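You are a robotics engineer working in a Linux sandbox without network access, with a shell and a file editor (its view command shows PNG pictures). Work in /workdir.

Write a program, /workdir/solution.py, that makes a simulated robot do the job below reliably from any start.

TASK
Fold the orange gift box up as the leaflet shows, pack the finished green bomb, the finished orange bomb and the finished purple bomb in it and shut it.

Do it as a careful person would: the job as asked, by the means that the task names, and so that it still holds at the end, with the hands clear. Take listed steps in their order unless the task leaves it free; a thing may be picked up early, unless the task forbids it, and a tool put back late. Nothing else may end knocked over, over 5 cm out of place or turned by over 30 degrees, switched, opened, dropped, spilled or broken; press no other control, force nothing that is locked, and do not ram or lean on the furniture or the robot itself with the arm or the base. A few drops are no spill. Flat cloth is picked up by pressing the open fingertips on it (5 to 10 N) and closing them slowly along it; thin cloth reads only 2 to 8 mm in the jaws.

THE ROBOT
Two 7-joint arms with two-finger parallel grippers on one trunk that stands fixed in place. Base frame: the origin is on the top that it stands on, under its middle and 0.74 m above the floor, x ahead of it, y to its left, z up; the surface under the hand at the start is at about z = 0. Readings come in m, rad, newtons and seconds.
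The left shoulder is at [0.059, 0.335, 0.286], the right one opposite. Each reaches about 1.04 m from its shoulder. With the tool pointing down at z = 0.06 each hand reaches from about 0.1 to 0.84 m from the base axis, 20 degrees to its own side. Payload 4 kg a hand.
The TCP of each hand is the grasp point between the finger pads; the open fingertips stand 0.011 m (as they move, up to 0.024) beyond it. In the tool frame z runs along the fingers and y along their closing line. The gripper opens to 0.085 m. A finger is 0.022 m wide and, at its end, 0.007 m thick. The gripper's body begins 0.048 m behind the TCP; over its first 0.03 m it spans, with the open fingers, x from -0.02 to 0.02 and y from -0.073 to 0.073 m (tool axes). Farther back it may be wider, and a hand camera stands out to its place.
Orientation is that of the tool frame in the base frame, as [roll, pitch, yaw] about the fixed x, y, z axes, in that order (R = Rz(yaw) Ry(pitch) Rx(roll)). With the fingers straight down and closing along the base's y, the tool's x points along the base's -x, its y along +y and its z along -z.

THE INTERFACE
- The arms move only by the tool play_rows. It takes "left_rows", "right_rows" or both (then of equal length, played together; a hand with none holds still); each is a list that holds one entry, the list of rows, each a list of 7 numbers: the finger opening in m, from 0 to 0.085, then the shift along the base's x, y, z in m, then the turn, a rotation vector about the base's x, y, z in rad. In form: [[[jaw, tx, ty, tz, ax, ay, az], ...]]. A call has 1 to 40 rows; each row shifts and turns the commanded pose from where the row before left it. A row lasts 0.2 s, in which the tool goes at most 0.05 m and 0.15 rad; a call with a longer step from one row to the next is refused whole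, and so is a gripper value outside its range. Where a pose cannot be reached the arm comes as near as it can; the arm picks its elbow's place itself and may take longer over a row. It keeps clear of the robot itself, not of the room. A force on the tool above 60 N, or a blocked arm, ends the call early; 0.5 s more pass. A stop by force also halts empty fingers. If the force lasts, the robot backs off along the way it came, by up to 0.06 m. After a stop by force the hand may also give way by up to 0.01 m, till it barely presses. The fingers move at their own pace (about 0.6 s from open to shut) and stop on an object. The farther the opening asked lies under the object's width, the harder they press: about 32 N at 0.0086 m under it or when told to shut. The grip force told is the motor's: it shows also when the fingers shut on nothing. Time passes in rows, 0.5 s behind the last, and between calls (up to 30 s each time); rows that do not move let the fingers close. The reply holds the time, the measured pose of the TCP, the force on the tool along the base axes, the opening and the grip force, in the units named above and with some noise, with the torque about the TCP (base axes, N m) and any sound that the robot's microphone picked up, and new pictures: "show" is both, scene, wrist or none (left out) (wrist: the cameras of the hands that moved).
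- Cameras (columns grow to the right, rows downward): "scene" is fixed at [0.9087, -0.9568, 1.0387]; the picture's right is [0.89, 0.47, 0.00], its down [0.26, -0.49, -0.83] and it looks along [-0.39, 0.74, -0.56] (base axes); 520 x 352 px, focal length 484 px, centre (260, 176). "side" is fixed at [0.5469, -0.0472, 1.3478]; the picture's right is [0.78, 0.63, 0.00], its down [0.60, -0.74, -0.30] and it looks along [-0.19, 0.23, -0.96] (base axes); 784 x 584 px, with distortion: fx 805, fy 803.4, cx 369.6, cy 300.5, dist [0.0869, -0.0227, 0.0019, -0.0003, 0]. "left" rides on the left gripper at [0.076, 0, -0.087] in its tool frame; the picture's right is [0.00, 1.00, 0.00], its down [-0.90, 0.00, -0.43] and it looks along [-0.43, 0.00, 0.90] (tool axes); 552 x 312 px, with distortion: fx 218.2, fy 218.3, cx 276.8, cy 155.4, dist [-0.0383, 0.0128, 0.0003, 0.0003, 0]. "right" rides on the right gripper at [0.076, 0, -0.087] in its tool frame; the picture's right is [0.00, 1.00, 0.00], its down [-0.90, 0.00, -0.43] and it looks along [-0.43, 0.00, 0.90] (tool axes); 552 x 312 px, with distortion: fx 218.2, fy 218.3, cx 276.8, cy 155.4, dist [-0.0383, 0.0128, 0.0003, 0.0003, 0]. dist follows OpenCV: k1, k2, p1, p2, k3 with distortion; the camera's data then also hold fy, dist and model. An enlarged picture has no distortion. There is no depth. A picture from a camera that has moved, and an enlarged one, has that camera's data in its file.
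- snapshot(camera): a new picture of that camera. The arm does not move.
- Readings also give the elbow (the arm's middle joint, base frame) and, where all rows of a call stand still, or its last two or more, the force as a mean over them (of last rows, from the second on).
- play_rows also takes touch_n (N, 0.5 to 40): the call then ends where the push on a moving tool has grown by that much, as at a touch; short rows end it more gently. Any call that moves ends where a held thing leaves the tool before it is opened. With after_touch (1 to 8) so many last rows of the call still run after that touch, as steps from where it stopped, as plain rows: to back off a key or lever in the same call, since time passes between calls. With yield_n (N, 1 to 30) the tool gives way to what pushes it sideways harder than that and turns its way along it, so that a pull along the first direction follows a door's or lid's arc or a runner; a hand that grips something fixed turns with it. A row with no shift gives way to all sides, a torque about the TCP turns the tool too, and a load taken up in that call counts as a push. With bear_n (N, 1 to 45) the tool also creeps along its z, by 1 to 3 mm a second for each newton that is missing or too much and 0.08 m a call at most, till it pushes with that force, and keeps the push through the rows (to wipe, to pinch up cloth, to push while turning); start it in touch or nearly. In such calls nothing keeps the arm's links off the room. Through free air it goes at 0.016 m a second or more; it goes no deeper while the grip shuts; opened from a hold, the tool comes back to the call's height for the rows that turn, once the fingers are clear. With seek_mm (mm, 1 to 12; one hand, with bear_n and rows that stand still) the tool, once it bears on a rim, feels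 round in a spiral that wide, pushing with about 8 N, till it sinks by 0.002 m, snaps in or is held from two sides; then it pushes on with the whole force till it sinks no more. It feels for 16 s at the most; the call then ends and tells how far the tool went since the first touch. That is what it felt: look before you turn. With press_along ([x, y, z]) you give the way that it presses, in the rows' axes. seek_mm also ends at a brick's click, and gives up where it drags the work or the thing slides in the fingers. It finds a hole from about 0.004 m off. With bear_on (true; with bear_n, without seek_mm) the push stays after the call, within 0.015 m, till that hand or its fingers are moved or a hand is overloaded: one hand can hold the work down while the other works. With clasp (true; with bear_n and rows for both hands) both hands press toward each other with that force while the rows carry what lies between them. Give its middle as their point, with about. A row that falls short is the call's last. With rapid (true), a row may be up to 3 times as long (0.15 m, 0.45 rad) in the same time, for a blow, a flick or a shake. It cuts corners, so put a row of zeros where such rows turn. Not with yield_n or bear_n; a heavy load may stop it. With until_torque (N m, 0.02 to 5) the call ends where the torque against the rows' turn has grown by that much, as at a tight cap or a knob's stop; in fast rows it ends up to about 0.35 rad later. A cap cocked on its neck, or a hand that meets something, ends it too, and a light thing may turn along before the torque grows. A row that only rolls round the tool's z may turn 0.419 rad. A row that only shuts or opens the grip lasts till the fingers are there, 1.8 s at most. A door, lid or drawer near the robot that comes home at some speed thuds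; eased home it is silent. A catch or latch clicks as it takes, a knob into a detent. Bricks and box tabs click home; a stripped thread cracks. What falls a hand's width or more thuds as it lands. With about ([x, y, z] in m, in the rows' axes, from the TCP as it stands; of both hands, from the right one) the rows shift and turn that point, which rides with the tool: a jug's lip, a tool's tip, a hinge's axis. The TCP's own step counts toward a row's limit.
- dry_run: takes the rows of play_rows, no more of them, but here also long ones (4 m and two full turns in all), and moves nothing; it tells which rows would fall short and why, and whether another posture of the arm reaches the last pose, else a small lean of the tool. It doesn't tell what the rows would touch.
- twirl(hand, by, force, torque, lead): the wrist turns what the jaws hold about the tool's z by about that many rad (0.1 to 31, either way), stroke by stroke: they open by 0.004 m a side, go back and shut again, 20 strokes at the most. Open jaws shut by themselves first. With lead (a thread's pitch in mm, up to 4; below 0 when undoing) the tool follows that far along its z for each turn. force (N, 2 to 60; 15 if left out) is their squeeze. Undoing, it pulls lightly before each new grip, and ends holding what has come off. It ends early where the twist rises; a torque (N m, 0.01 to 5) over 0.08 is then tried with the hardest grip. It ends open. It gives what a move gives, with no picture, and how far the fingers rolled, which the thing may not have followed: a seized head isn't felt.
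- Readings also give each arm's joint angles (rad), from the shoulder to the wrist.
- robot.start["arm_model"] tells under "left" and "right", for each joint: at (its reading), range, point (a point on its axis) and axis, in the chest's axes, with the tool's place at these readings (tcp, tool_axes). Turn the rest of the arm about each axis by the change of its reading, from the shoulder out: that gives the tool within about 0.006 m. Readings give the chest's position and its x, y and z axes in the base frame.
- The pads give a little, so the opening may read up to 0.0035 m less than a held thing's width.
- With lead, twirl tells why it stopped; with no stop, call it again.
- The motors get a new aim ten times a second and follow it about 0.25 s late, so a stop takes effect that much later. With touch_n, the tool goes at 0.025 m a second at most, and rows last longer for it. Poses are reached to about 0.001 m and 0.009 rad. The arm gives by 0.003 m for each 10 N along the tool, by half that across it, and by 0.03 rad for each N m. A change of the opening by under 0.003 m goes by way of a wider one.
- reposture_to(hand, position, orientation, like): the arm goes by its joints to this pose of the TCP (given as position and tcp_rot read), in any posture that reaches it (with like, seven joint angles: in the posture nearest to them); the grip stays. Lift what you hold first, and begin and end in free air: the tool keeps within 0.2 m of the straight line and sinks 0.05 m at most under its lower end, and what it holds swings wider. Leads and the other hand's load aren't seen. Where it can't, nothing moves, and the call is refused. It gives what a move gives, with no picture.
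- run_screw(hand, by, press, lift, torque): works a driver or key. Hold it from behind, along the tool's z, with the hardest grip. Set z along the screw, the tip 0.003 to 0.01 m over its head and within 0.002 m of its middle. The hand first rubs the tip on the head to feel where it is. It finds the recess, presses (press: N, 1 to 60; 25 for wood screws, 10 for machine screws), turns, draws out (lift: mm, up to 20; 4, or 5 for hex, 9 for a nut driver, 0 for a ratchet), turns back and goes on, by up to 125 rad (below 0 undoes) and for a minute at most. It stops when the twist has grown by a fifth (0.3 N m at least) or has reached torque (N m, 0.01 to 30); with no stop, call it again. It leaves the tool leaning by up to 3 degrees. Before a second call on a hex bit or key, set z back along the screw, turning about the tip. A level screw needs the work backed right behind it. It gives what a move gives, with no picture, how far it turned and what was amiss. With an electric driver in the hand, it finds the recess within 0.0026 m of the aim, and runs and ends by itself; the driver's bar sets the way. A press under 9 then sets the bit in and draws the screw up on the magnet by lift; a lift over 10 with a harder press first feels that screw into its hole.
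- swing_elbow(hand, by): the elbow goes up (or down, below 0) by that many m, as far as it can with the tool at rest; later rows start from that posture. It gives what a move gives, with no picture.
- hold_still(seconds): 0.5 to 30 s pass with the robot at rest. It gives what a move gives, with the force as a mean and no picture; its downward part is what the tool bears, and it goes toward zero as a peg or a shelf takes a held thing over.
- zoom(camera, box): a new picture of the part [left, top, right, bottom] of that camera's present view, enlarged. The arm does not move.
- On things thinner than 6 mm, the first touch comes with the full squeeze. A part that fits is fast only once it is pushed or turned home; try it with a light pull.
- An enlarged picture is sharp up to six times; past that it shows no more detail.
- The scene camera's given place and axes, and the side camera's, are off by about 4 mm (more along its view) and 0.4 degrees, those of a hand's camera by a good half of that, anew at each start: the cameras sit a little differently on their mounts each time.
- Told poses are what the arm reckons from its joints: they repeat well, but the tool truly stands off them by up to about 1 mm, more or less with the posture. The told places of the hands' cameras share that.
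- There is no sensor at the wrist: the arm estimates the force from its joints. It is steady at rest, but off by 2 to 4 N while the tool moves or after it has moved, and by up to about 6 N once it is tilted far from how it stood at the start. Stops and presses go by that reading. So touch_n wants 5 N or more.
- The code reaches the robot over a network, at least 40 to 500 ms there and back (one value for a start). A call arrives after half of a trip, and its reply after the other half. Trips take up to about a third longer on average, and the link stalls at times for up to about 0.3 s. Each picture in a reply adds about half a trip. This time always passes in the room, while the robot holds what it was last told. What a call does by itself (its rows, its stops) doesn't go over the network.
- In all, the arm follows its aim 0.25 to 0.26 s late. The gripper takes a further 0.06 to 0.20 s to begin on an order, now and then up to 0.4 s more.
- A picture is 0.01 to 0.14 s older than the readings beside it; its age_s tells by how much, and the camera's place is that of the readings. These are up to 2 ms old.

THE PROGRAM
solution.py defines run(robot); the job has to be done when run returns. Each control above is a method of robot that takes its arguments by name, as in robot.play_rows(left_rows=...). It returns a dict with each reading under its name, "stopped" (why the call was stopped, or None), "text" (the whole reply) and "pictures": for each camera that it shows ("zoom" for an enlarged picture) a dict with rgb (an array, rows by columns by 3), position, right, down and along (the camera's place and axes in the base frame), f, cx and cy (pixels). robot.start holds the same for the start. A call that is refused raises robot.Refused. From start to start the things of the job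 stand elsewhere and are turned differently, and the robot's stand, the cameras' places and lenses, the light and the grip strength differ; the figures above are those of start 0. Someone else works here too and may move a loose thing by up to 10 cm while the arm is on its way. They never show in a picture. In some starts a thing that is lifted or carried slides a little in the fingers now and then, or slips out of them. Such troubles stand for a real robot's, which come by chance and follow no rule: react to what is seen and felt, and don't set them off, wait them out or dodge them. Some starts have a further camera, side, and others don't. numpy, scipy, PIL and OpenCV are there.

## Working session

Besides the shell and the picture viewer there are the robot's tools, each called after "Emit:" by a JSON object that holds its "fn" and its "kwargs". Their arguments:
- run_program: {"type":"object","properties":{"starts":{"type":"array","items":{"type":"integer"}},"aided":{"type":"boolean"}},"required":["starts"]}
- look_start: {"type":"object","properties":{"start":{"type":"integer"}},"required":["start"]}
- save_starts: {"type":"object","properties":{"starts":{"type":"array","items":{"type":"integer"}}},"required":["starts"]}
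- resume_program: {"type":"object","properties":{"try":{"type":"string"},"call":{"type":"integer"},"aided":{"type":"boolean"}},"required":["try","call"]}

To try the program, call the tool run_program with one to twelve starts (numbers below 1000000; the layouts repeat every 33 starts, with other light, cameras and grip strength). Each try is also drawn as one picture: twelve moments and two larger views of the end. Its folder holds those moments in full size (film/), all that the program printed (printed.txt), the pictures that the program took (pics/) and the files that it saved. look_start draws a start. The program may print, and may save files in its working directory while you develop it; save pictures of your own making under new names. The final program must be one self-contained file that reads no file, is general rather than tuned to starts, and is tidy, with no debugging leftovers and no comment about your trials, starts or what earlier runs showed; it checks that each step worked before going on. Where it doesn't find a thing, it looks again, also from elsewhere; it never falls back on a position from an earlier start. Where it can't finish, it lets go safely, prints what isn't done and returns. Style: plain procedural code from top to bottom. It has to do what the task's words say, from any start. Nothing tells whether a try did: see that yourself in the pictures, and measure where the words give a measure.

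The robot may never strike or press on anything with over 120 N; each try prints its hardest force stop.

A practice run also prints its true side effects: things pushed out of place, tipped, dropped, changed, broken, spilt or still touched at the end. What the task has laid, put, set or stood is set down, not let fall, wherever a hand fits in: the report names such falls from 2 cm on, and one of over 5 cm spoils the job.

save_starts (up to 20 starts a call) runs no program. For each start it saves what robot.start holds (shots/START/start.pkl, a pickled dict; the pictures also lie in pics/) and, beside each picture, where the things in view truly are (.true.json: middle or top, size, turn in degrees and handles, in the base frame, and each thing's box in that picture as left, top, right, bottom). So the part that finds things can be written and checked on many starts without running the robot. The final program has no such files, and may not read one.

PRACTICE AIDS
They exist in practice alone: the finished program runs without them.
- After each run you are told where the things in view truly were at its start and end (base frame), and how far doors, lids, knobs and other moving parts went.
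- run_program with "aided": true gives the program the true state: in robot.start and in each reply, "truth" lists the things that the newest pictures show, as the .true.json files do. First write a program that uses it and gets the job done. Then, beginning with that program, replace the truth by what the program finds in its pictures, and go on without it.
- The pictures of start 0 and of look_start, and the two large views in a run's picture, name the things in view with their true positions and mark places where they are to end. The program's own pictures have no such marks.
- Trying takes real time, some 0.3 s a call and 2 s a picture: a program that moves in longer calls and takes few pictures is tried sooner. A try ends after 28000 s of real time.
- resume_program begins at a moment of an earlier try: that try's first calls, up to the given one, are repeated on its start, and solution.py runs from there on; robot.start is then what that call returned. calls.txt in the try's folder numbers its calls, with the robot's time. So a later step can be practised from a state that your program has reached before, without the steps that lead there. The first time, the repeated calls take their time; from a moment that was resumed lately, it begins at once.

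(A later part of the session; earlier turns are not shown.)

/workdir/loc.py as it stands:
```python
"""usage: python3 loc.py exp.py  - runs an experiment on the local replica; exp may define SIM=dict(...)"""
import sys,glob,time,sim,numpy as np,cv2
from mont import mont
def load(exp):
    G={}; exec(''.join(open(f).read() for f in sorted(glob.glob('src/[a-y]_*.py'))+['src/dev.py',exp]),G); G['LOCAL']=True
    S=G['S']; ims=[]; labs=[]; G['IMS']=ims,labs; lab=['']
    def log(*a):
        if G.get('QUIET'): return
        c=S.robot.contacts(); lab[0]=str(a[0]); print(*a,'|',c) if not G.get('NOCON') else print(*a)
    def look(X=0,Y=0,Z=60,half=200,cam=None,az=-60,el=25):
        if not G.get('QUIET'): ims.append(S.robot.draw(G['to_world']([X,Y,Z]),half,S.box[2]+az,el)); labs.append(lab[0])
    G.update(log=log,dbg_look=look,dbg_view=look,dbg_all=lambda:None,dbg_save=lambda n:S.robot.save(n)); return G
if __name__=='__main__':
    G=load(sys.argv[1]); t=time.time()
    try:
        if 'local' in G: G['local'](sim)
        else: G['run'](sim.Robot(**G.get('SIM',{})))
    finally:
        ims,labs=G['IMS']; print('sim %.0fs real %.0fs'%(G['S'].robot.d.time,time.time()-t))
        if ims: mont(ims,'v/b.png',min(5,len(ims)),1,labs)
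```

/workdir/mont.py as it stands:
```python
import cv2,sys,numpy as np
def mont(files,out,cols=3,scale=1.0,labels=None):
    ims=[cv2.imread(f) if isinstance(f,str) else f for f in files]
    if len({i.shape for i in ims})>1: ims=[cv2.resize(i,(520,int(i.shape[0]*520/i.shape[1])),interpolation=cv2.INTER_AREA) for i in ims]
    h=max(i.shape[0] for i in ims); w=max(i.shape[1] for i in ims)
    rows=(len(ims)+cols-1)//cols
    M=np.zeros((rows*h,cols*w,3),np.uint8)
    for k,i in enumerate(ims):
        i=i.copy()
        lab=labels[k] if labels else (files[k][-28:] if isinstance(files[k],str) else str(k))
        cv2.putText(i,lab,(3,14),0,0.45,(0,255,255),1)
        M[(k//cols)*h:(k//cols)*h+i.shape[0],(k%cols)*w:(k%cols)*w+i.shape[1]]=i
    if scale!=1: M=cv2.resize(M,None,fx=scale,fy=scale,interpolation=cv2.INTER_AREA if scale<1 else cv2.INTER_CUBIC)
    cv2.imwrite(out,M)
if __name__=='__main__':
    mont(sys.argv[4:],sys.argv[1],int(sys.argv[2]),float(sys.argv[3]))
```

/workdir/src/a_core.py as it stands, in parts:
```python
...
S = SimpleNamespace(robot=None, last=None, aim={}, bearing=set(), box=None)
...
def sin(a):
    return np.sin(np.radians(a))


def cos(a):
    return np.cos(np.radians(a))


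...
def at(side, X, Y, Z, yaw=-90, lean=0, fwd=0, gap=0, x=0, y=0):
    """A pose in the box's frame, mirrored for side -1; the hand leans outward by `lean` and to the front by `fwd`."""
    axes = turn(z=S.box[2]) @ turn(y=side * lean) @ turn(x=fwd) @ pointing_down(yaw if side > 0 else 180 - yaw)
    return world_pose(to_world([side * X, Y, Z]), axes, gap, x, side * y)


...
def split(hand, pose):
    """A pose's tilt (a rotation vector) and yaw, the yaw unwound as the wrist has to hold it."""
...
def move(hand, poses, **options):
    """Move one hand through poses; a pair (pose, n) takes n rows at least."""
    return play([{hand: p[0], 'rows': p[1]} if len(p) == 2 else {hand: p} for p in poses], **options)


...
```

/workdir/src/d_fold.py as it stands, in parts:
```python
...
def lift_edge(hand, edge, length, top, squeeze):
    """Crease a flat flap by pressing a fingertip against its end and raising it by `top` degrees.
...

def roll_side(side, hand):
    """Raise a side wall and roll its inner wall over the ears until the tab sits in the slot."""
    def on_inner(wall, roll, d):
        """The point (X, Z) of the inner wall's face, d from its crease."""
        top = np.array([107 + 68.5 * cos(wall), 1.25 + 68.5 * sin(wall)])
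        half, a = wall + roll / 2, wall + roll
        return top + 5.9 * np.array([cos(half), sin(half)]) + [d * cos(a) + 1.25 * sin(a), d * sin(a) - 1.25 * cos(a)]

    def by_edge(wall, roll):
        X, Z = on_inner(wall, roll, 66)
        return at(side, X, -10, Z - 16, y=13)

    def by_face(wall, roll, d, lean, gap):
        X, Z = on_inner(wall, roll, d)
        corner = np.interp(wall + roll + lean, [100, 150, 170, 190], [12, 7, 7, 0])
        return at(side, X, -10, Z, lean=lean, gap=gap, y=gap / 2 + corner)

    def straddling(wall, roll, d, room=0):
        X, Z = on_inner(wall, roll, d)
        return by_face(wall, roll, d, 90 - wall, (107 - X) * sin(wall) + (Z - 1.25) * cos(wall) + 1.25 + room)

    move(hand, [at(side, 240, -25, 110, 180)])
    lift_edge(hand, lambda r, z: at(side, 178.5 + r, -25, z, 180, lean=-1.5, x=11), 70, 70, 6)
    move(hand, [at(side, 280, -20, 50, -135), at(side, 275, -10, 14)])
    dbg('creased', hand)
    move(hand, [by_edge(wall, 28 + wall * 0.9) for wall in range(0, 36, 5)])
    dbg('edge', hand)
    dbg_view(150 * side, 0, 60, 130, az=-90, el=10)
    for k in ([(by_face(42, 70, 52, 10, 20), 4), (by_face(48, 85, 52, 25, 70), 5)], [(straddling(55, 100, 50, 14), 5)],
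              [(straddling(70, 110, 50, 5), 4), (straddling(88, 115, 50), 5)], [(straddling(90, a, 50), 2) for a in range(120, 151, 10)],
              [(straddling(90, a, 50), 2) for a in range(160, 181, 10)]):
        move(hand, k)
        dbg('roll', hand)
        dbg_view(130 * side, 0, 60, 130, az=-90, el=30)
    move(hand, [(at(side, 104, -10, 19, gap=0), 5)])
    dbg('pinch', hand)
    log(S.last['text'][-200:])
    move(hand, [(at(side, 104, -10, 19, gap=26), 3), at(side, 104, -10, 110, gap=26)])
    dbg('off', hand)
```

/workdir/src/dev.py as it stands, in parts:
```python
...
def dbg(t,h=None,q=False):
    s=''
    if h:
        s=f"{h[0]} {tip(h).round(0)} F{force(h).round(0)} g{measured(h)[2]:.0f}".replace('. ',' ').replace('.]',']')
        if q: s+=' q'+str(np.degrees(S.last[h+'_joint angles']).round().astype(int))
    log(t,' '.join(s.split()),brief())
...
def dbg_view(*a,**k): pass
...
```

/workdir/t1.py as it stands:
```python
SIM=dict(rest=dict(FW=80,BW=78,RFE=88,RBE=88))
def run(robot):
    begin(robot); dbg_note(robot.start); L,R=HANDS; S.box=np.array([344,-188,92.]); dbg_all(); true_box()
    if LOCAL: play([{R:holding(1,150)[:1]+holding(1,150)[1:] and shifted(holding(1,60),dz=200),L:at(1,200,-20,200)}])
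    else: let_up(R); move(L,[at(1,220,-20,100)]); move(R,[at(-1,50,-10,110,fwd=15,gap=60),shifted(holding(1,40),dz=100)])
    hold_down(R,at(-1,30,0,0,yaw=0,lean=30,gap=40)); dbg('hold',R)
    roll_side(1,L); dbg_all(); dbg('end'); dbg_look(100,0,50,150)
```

View /workdir/v/b.png

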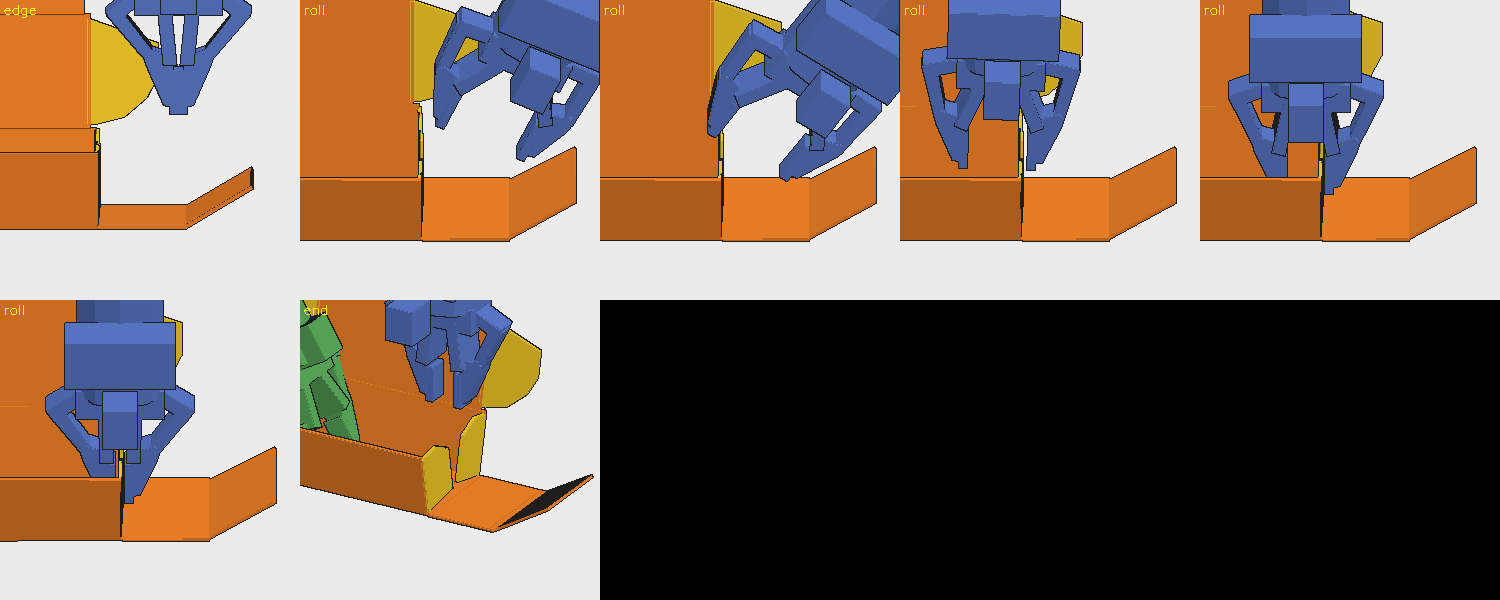

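```bash
cd /workdir; python3 - <<'EOF'
s=open('src/d_fold.py').read()
a=s.index('def roll_side')
s=s[:a]+'''def roll_side(side, hand):
    """Raise a side wall and roll its inner wall over the ears until the tab sits in the slot."""
    def by_edge(a):
        return at(side, 107 + 137 * cos(a), -10, max(137 * sin(a) - 22, 6), y=13)

    def rolling(roll):
        """The inner finger bears on the inner wall; from 90 degrees on the outer one backs the outer wall."""
        d = np.interp(roll, [0, 90, 180], [42, 46, 50])
        X = 107 - 5.9 * sin(roll / 2) - d * sin(roll) + 1.25 * cos(roll)
        Z = 69.75 + 5.9 * cos(roll / 2) + d * cos(roll) + 1.25 * sin(roll)
        lean = np.interp(roll, [0, 30, 80, 150], [0, 0, 28, 0])
        corner = np.interp(roll + lean, [0, 45, 70, 90, 110], [13, 11, 7, 4, 0])
        gap = np.interp(roll, [0, 40, 80], [0, 70, 76]) if roll <= 80 else (108.5 + np.interp(roll, [80, 120], [10, 0]) - X) / cos(lean)
        return at(side, X, -10, Z, lean=lean, gap=gap, y=gap / 2 + corner)

    move(hand, [at(side, 240, -25, 110, 180)])
    lift_edge(hand, lambda r, z: at(side, 107 + r, -25, z, 180, lean=-1.5, x=11), 141.5, 46, 6)
    move(hand, [at(side, 280, -20, 50, -135), at(side, 272, -10, 10)])
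    dbg('creased', hand)
    move(hand, [by_edge(a) for a in range(8, 89, 4)])
    dbg('edge', hand)
    dbg_view(130 * side, 0, 60, 130, az=-90, el=10)
    for rolls in (range(10, 81, 10), range(90, 121, 10), range(130, 151, 5), range(155, 181, 5)):
        move(hand, [rolling(a) for a in rolls])
        dbg('roll', hand)
        dbg_view(130 * side, 0, 60, 130, az=-90, el=30)
    move(hand, [(at(side, 104, -10, 19, gap=0), 5)])
    dbg('pinch', hand)
    log([l for l in S.last['text'].split('\\n') if 'ound' in l or 'click' in l])
    move(hand, [(at(side, 104, -10, 19, gap=26), 3), at(side, 104, -10, 110, gap=26)])
    dbg('off', hand)
'''
open('src/d_fold.py','w').write(s)
EOF
python3 loc.py t1.py | sed 's/base:r.pad=[0-9]* *//g'
```

```text
hold r [-30 0 8] F[ 0 0 33] g41 [344 -185 91] BW=77 FW=80 RBE=88 RFE=88 | 
touched l [267 -25 0] F[0 0 0] g0 [345 -186 91] BW=77 FW=80 RBE=88 RFE=88 | l+pad:table=3 l-pad:table=3
squeezed l [259 -25 0] F[14 0 7] g0 [345 -186 91] BW=77 FW=80 RBE=88 RFE=88 | l+pad:table=7 l-pad:table=8 RIW:l+pad=4 RIW:l-pad=5
lifted l [213 -25 99] F[ 3 -0 1] g0 [345 -186 91] BW=77 FW=80 RBE=88 RFE=88 RIW=22 ROW=30 RWT=9 | l+pad:table=2 l-pad:table=3 RIW:l+pad=7 RIW:l-pad=7
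creased l [272 -10 10] F[-0 0 -0] g0 [346 -186 91] BW=77 FW=80 RBE=88 RFE=88 RIW=7 ROW=11 | RIW:l+pad=3 RIW:l-pad=5
edge l [125 -10 115] F[ 1 -0 -0] g0 [346 -186 91] BW=77 FW=80 RBE=88 RFE=88 RIW=22 ROW=78 RWT=5 | RIW:l+fol=23
roll l [ 94 -10 66] F[ 3 -0 2] g76 [346 -186 91] BW=77 FW=80 RBE=98 RFE=98 RIW=36 ROW=92 RWT=40 | RIW:l+fol=2 RFE:ROW=2 RBE:ROW=1 RIW:l+pad=3 RBE:RWT=2
roll l [ 85 -10 46] F[1 0 3] g50 [346 -186 91] BW=77 FW=80 RBE=94 RFE=92 RIW=70 ROW=90 RWT=50 | RFE:ROW=2 RBE:RWT=3 RIW:l+pad=3 RFE:RWT=1 RBE:RIW=1
roll l [ 92 -10 32] F[-1 0 5] g34 [346 -186 91] BW=77 FW=80 RBE=89 RFE=89 RIW=100 ROW=89 RWT=48 | RFE:RWT=5 RBE:RWT=35 RBE:RIW=18 RIW:l+pad=4 RBE:ROW=1 RFE:RIW=2 ROW:l-pad=1
roll l [102 -10 22] F[-5 1 7] g13 [346 -186 91] BW=77 FW=80 RBE=89 RFE=89 RIW=120 ROW=89 RWT=54 | RFE:RWT=27 RFE:RIW=33 RBE:ROW=1 RBE:RWT=47 RBE:RIW=46 RIW:l+pad=7 RFE:ROW=3 ROW:l-pad=2
pinch l [104 -10 21] F[1 1 5] g7 [346 -186 91] BW=78 FW=81 L=-4 RBE=89 RFE=89 RIW=94 ROW=89 RWT=87 | RFE:ROW=3 RFE:RWT=72 RFE:RIW=47 RBE:RWT=112 RBE:RIW=47 ROW:l-pad=45 RIW:l+pad=38 L:r+cpl=4
[] | 
off l [104 -10 110] F[-0 0 -0] g26 [346 -186 91] BW=78 FW=82 L=-5 RBE=89 RFE=89 RIW=90 ROW=89 RWT=83 | RFE:RWT=65 RFE:RIW=11 RBE:RWT=108 RBE:RIW=13 L:r+cpl=5 ROW:l-pad=6 RIW:l+pad=7 RFE:ROW=2 RBE:ROW=1
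end  [346 -186 91] BW=78 FW=82 L=-5 RBE=89 RFE=89 RIW=90 ROW=89 RWT=83 | 
sim 40s real 3s
```

```bash
cd /workdir && ls && cat src/a_core.py
```

```text
__pycache__
e7.py
e8.py
last.sh
lay.py
loc.py
log.txt
maps.py
mk.sh
mont.py
old
pics
runs
shots
show_true.py
sim.py
solution.py
src
start0
t1.py
t2.py
true_poses.json
v
vis.py
from types import SimpleNamespace

import cv2
import numpy as np
from scipy import ndimage, optimize
from scipy.spatial.transform import Rotation

HANDS = ('left', 'right')
SHOULDER = {'left': np.array([60., 330., 286.]), 'right': np.array([60., -330., 286.])}
WRIST_BACK = 309.5

# The robot, its latest readings, the hands' commanded poses and what is known of the scene.
S = SimpleNamespace(robot=None, last=None, aim={}, bearing=set(), box=None)


class Failed(Exception):
    """A step could not be done."""


# ---------------------------------------------------------------- geometry (mm and degrees)

def sin(a):
    return np.sin(np.radians(a))


def cos(a):
    return np.cos(np.radians(a))


def angle_of(x, y):
    return np.degrees(np.arctan2(y, x))


def wrap(a):
    return (a + 180) % 360 - 180


def turn(x=0., y=0., z=0.):
    return Rotation.from_rotvec([x, y, z], degrees=True).as_matrix()


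def pointing_down(yaw):
    return np.array([[cos(yaw), sin(yaw), 0], [sin(yaw), -cos(yaw), 0], [0, 0, -1.]])


def to_world(points, box=None):
    x, y, yaw = S.box if box is None else box
    return np.asarray(points, float) @ turn(z=yaw).T + [x, y, 0]


def to_box(points, box=None):
    x, y, yaw = S.box if box is None else box
    return (np.asarray(points, float) - [x, y, 0]) @ turn(z=yaw)


def tip_length(gap):
    """How far the fingertips stand beyond the TCP."""
    return 24 - np.sqrt(57 ** 2 - 5 ** 2) + np.sqrt(57 ** 2 - (gap / 2 - 5) ** 2)


def world_pose(point, axes, gap=0., x=0., y=0.):
    """The pose (TCP, axes, opening) that puts the point (x, y) of the fingertips' plane at `point`."""
    return np.asarray(point, float) - axes @ [x, y, tip_length(gap)], axes, gap


def at(side, X, Y, Z, yaw=-90, lean=0, fwd=0, gap=0, x=0, y=0):
    """A pose in the box's frame, mirrored for side -1; the hand leans outward by `lean` and to the front by `fwd`."""
    axes = turn(z=S.box[2]) @ turn(y=side * lean) @ turn(x=fwd) @ pointing_down(yaw if side > 0 else 180 - yaw)
    return world_pose(to_world([side * X, Y, Z]), axes, gap, x, side * y)


def shifted(pose, dx=0., dy=0., dz=0., gap=None):
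    return pose[0] + [dx, dy, dz], pose[1], pose[2] if gap is None else gap


# ---------------------------------------------------------------- motion

def measured(hand):
    axes = Rotation.from_euler('xyz', S.last[hand + '_tcp_rot']).as_matrix()
    return 1000 * np.array(S.last[hand + '_position']), axes, 1000 * S.last[hand + '_finger_gap']


def tip(hand):
    """Where the fingertips' middle is, in the box's frame."""
    place, axes, gap = measured(hand)
    return to_box(place + axes[:, 2] * tip_length(gap))


def force(hand):
    return np.array(S.last[hand + '_contact_force']) @ turn(z=S.box[2])


def sync(hand):
    place, axes, gap = measured(hand)
    S.aim[hand] = place, axes, S.aim[hand][2] if hand in S.aim else min(max(gap, 0), 85)


def split(hand, pose):
    """A pose's tilt (a rotation vector) and yaw, the yaw unwound as the wrist has to hold it."""
    place, axes, _ = pose
    yaw = angle_of(axes[0, 0] - axes[1, 1], axes[1, 0] + axes[0, 1])
    reach = place - WRIST_BACK * axes[:, 2] - SHOULDER[hand]
    outward = angle_of(reach[0], reach[1])
    tilt = Rotation.from_matrix(axes @ pointing_down(yaw).T).as_rotvec(degrees=True)
    return tilt, outward + wrap(yaw - outward)


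def rows_for(keys, step):
    """Rows that take the hands through keys: dicts of hand -> pose, with 'rows' for a least number of rows."""
    hands = [hand for hand in HANDS if any(hand in key for key in keys)]
    rows = {hand: [] for hand in hands}
    now = {hand: S.aim[hand] for hand in hands}
    for key in keys:
        count, ends = key.get('rows', 1), {}
        for hand in hands:
            a, b = now[hand], key.get(hand, now[hand])
            (tilt_a, yaw_a), (tilt_b, yaw_b) = split(hand, a), split(hand, b)
            ends[hand] = a, b, tilt_a, tilt_b, yaw_a, yaw_b
            swing = np.linalg.norm(tilt_b - tilt_a) + abs(yaw_b - yaw_a)
            count = max(count, int(np.ceil(max(np.linalg.norm(b[0] - a[0]) / key.get('step', step), swing / 8) - 1e-6)))
        for hand in hands:
            a, b, tilt_a, tilt_b, yaw_a, yaw_b = ends[hand]
            before = a[1]
            for t in np.arange(1, count + 1) / count:
                axes = turn(*(tilt_a + t * (tilt_b - tilt_a))) @ pointing_down(yaw_a + t * (yaw_b - yaw_a))
                gap = np.clip(a[2] + t * (b[2] - a[2]), 0, 85)
                spin = Rotation.from_matrix(axes @ before.T).as_rotvec()
                rows[hand].append([float(v) for v in (gap / 1000, *(b[0] - a[0]) / count / 1000, *spin)])
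                before = axes
            now[hand] = b
    return rows, now


def play(keys, step=40, **options):
    """Move through the keys; returns why the move ended early, or None."""
    rows, ends = rows_for(keys, step)
    for first in range(0, len(next(iter(rows.values()))), 40):
        batch = {hand + '_rows': [rows[hand][first:first + 40]] for hand in rows}
        S.last = S.robot.play_rows(**batch, **options)
        dbg_note(S.last)
        why = S.last['stopped'] or ('fell short' if 'short' in S.last['text'] else None)
        if why:
            dbg_stop(why)
            for hand in rows:
                sync(hand)
            return why
    S.aim.update(ends)
    return None


def move(hand, poses, **options):
    """Move one hand through poses; a pair (pose, n) takes n rows at least."""
    return play([{hand: p[0], 'rows': p[1]} if len(p) == 2 else {hand: p} for p in poses], **options)


def wait(seconds):
    S.last = S.robot.hold_still(seconds=seconds)
    dbg_note(S.last)


def touch(hand, pose, newtons=6):
    """Creep toward the pose until something is felt; tells whether it was."""
    return bool(move(hand, [pose], step=2, touch_n=newtons)) and bool(S.last['stopped'])


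def hold_down(hand, pose, newtons=35):
    """Press the card onto the table at this pose, and keep pressing while the other hand works."""
    move(hand, [shifted(pose, dz=16)])
    if not touch(hand, shifted(pose, dz=-12)):
        raise Failed('the card was not felt under the hand')
    still = [[S.aim[hand][2] / 1000] + [0.] * 6] * 6
    S.last = S.robot.play_rows(**{hand + '_rows': [still]}, bear_n=newtons, bear_on=True, press_along=[0, 0, -1])
    sync(hand)


def let_up(hand, rise=40):
    """Take a pressing hand off the card."""
    move(hand, [(shifted(S.aim[hand], dz=rise), 3)])
    sync(hand)
    move(hand, [(S.aim[hand], 1)])


def begin(robot):
    S.robot, S.last, S.aim = robot, robot.start, {}
    for hand in HANDS:
        sync(hand)
```

```bash
cd /workdir && cat src/d_fold.py && cat src/dev.py && cat e8.py && cat t1.py && cat mk.sh last.sh
```

```text
# ---------------------------------------------------------------- folding

def lift_edge(hand, edge, length, top, squeeze):
    """Crease a flat flap by pressing a fingertip against its end and raising it by `top` degrees.

    edge(r, z) is the pose with the finger's side r from the crease and z over the table."""
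    move(hand, [edge(length + 8, 30), edge(length + 8, 12)])
    level = np.clip(tip(hand)[2], -2.5, 2) if touch(hand, edge(length + 8, -6)) else 0
    dbg('touched', hand)
    r = length - squeeze
    arc = [edge(r * cos(a), level + r * sin(a)) for a in np.linspace(0, top, 21)[1:]]
    move(hand, [(edge(length + 6, level - 3), 2), (edge(r, level - 3), 4)])
    dbg('squeezed', hand)
    move(hand, arc)
    dbg('lifted', hand)
    move(hand, arc[-3:7:-2] + [edge(length + 12, level + length * sin(14))])


def holding(side, X):
    return at(-side, X, 0, 0, yaw=0, lean=25, gap=72)


def crease_walls(side, far, near):
    """Lift the front wall by its edge, then curl the floor up by it, which creases the back wall."""
    def edge(r, z):
        return at(side, -40, -51 - r, z, fwd=1.5, x=-11)

    def curl(floor):
        wall = 18 + 1.25 * floor
        overlap = np.interp(floor, [0, 20], [16, 22])
        return edge(102 * cos(floor) - 102 + 66 * cos(wall), max(102 * sin(floor) + 68 * sin(wall) - overlap, 4))

    hold = at(side, -30, 100, 0, yaw=0, lean=30)
    play([{far: shifted(hold, dz=100), near: edge(76, 100)}])
    hold_down(far, hold)
    lift_edge(near, edge, 68, 46, 6)
    dbg('creased', near)
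    path = [curl(a) for a in range(0, 58, 3)]
    move(near, [edge(76, 4)] + path)
    dbg('curled', near)
    move(near, path[:6:-2] + [edge(75, 100)])
    dbg('uncurled', near)
    let_up(far)


def raise_back_wall(side, pusher):
    """Stand the back wall up by the root of the lid's wing, then fold it far over so that it stays upright."""
    def push(X, Y, Z, back=0):
        return at(side, X, Y, Z, 180, 10, -back, y=-7)

    def by_wing(a):
        if a <= 80:
            return push(110, 51 + 164 * cos(a), 160 * sin(a) - 24)
        return push(110, 52 + 136 * cos(a), 2 + 136 * sin(a))

    def by_wall(a):
        return push(50, 52 + 52 * cos(a), 2 + 52 * sin(a), np.interp(a, [110, 150], [20, 10]))

    move(pusher, [push(112, 226, 150), push(110, 226, 16)] + [by_wing(a) for a in range(14, 123, 4)])
    dbg('wing', pusher)
    behind = [push(112, 222, 110), push(112, 222, 30), push(60, 215, 30), push(50, 150, 35, 5), push(50, 100, 45, 15), by_wall(90)]
    move(pusher, [by_wing(a) for a in range(114, 49, -8)] + behind[:3])
    dbg('behind', pusher)
    dbg_view(az=-10)
    move(pusher, behind[3:] + [by_wall(a) for a in range(95, 131, 5)], step=12)
    dbg('130', pusher)
    move(pusher, [by_wall(a) for a in range(133, 161, 3)])
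    dbg('over', pusher)
    wait(10)
    dbg('held', pusher)
    dbg_view(az=-10)
    move(pusher, [by_wall(a) for a in range(156, 90, -6)] + behind[:2:-1] + [push(60, 170, 130), push(220, 170, 150)])
    dbg('back wall', pusher)


def raise_front_wall(side, pusher):
    def push(a):
        along = 52 * cos(a) if a > 90 else 65 * cos(a)
        height = 2 + 52 * sin(a) if a > 90 else max(68 * sin(a) - 16, 4)
        return at(side, 30, -52 - along, height, fwd=np.interp(a, [90, 150], [0, 12]), x=-11)

    move(pusher, [at(side, 220, -60, 150), at(side, 60, -132, 110, x=-11), at(side, 30, -132, 40, x=-11), at(side, 30, -132, 4, x=-11)]
         + [push(a) for a in range(12, 141, 6)] + [push(a) for a in range(141, 160, 3)])
    dbg('over', pusher)
    wait(10)
    dbg('held', pusher)
    dbg_view(az=-10)
    move(pusher, [push(a) for a in range(160, 60, -12)])
    dbg('front wall', pusher)


def fold_ear(side, hand, end, top=165):
    """Sweep the ear of the back (end 1) or front (end -1) wall into the box and press it over."""
    def push(a):
        along, off = np.interp(a, [20, 80, 150], [39, 31, 36]), 11 * abs(cos(a)) + 4.5 * abs(sin(a)) + 1.25
        return at(side, 104 + along * cos(a) + off * sin(a), end * (51 - along * sin(a) + off * cos(a)), np.interp(a, [0, 90], [14, 22]), lean=48, fwd=25 * (end > 0))

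    move(hand, [at(side, 185, end * 20, 24, lean=48, fwd=25 * (end > 0)), at(side, 172, end * 84, 16, lean=48, fwd=25 * (end > 0))]
         + [push(a) for a in range(-30, top + 1, 15)])
    wait(4)
    dbg('ear', hand)
    dbg_view(100 * side, 0, 40, 120, az=-20, el=60)
    move(hand, [push(a) for a in range(top - 15, 60, -20)] + [at(side, 185, end * 20, 24, lean=48, fwd=25 * (end > 0))])
    dbg('ear in', hand)


def roll_side(side, hand):
    """Raise a side wall and roll its inner wall over the ears until the tab sits in the slot."""
    def by_edge(a):
        return at(side, 107 + 137 * cos(a), -10, max(137 * sin(a) - 22, 6), y=13)

    def rolling(roll):
        """The inner finger bears on the inner wall; from 90 degrees on the outer one backs the outer wall."""
        d = np.interp(roll, [0, 90, 180], [42, 46, 50])
        X = 107 - 5.9 * sin(roll / 2) - d * sin(roll) + 1.25 * cos(roll)
        Z = 69.75 + 5.9 * cos(roll / 2) + d * cos(roll) + 1.25 * sin(roll)
        lean = np.interp(roll, [0, 30, 80, 150], [0, 0, 28, 0])
        corner = np.interp(roll + lean, [0, 45, 70, 90, 110], [13, 11, 7, 4, 0])
        gap = np.interp(roll, [0, 40, 80], [0, 70, 76]) if roll <= 80 else (108.5 + np.interp(roll, [80, 120], [10, 0]) - X) / cos(lean)
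        return at(side, X, -10, Z, lean=lean, gap=gap, y=gap / 2 + corner)

    move(hand, [at(side, 240, -25, 110, 180)])
    lift_edge(hand, lambda r, z: at(side, 107 + r, -25, z, 180, lean=-1.5, x=11), 141.5, 46, 6)
    move(hand, [at(side, 280, -20, 50, -135), at(side, 272, -10, 10)])
    dbg('creased', hand)
    move(hand, [by_edge(a) for a in range(8, 89, 4)])
    dbg('edge', hand)
    dbg_view(130 * side, 0, 60, 130, az=-90, el=10)
    for rolls in (range(10, 81, 10), range(90, 121, 10), range(130, 151, 5), range(155, 181, 5)):
        move(hand, [rolling(a) for a in rolls])
        dbg('roll', hand)
        dbg_view(130 * side, 0, 60, 130, az=-90, el=30)
    move(hand, [(at(side, 104, -10, 19, gap=0), 5)])
    dbg('pinch', hand)
    log([l for l in S.last['text'].split('\n') if 'ound' in l or 'click' in l])
    move(hand, [(at(side, 104, -10, 19, gap=26), 3), at(side, 104, -10, 110, gap=26)])
    dbg('off', hand)
# ---- development only
import builtins
np.set_printoptions(precision=1,suppress=True,linewidth=200)
_log=open('log.txt','w'); T={}; CAM={}
def log(*a): builtins.print(*a,file=_log); _log.flush()
def dbg_note(r):
    t=r.get('truth')
    if t:
        if isinstance(t,dict): t=t.get('things',t)
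        for x in t: T[x['name'].replace('orange gift box ','')]=x
    return r
def dbg_stop(why):
    if 'changed by' not in why and 'held thing' not in why: log('  STOP',why[:90], [l for l in S.last['text'].split('\n') if 'short' in l][0][:300] if why=='fell short' else '')
def A(): return {''.join(w[0] for w in k.split()).upper():v['now'] for k,v in T.items() if 'now' in v}
def brief():
    if 'orange gift box' not in T: return ''
    b=T['orange gift box']
    return f"[{b['centre'][0]*1000:.0f} {b['centre'][1]*1000:.0f} {b['yaw']:.0f}"+(f" t{b['tilt']}" if b['tilt'] else '')+'] '+' '.join(f'{k}={v:.0f}' for k,v in sorted(A().items()) if abs(v)>1.5)
def dbg(t,h=None,q=False):
    s=''
    if h:
        s=f"{h[0]} {tip(h).round(0)} F{force(h).round(0)} g{measured(h)[2]:.0f}".replace('. ',' ').replace('.]',']')
        if q: s+=' q'+str(np.degrees(S.last[h+'_joint angles']).round().astype(int))
    log(t,' '.join(s.split()),brief())
def true_box():
    t=T['orange gift box']; S.box=np.array([t['centre'][0]*1000,t['centre'][1]*1000,t['yaw']],float)
def dbg_all():
    r=dbg_note(S.robot.snapshot(camera='side')); CAM['side']=r['pictures']['side']
def dbg_look(X=0,Y=0,Z=60,half=200,cam='scene'):
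    if cam not in CAM: CAM[cam]=(S.robot.start.get('pictures') or {}).get(cam) or S.robot.snapshot(camera=cam)['pictures'][cam]
    c=CAM[cam]; P=to_world([X,Y,Z])/1000-c['position']; z=P@c['along']
    u=c['cx']+c['f']*(P@c['right'])/z; v=c['cy']+c['f']*(P@c['down'])/z
    H,W=c['rgb'].shape[:2]; a=half/1000*c['f']/z; b=a*H/W
    dbg_note(S.robot.zoom(camera=cam,box=[int(max(0,u-a)),int(max(0,v-b)),int(min(W,u+a)),int(min(H,v+b))]))
def dbg_view(*a,**k): pass
def dbg_save(n): pass
LOCAL=False
def run(robot):
    begin(robot); dbg_note(robot.start); S.box=np.array([344,-185.5,91.]); L,R=HANDS
    play([{L:at(1,230,80,250),R:at(-1,35,-130,220)}])
    crease_walls(1,L,R); dbg_all(); true_box()
    play([{R:at(-1,160,-100,200),L:at(1,100,100,200,0,20)},{R:shifted(holding(1,175),dz=130),L:at(1,200,200,200)}]); hold_down(R,holding(1,175),42); dbg('hold',R,1)
    raise_back_wall(1,L); dbg_all(); true_box(); dbg_save('bw'); dbg_look()
    raise_front_wall(1,L); dbg_all(); true_box(); dbg_save('fw'); dbg_look()
    move(L,[at(1,200,-110,50,lean=48,fwd=15)]); dbg('out',L,1)
    let_up(R); move(R,[at(-1,175,0,100,lean=25,gap=70),at(-1,40,0,100,lean=10,fwd=15,gap=70)]); hold_down(R,at(-1,30,0,0,fwd=15,gap=70)); dbg('hold',R,1); dbg_all(); true_box()
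    fold_ear(1,L,1); dbg_look(100,0,50,150); fold_ear(1,L,-1); dbg_save('ears'); dbg_look(100,0,50,150)
SIM=dict(rest=dict(FW=80,BW=78,RFE=88,RBE=88))
def run(robot):
    begin(robot); dbg_note(robot.start); L,R=HANDS; S.box=np.array([344,-188,92.]); dbg_all(); true_box()
    if LOCAL: play([{R:holding(1,150)[:1]+holding(1,150)[1:] and shifted(holding(1,60),dz=200),L:at(1,200,-20,200)}])
    else: let_up(R); move(L,[at(1,220,-20,100)]); move(R,[at(-1,50,-10,110,fwd=15,gap=60),shifted(holding(1,40),dz=100)])
    hold_down(R,at(-1,30,0,0,yaw=0,lean=30,gap=40)); dbg('hold',R)
    roll_side(1,L); dbg_all(); dbg('end'); dbg_look(100,0,50,150)
#!/bin/bash
# development build: sources + dev helpers + experiment
cat src/[a-y]_*.py src/dev.py "$@" > solution.py; python3 -m py_compile solution.py
#!/bin/bash
r=$(ls -d runs/* | tail -1); echo $r; cat $r/log.txt 2>/dev/null | tail -${N:-100} | cut -c1-${W:-600}; grep -A12 Traceback $r/printed.txt | tail -8
ls $r/pics/*${P:-zoom}.png 2>/dev/null| grep -v /000_ | tail -${M:-12} > /tmp/pl; [ -s /tmp/pl ] && python3 mont.py v/a.png ${1:-3} ${2:-1} $(cat /tmp/pl)
true
```

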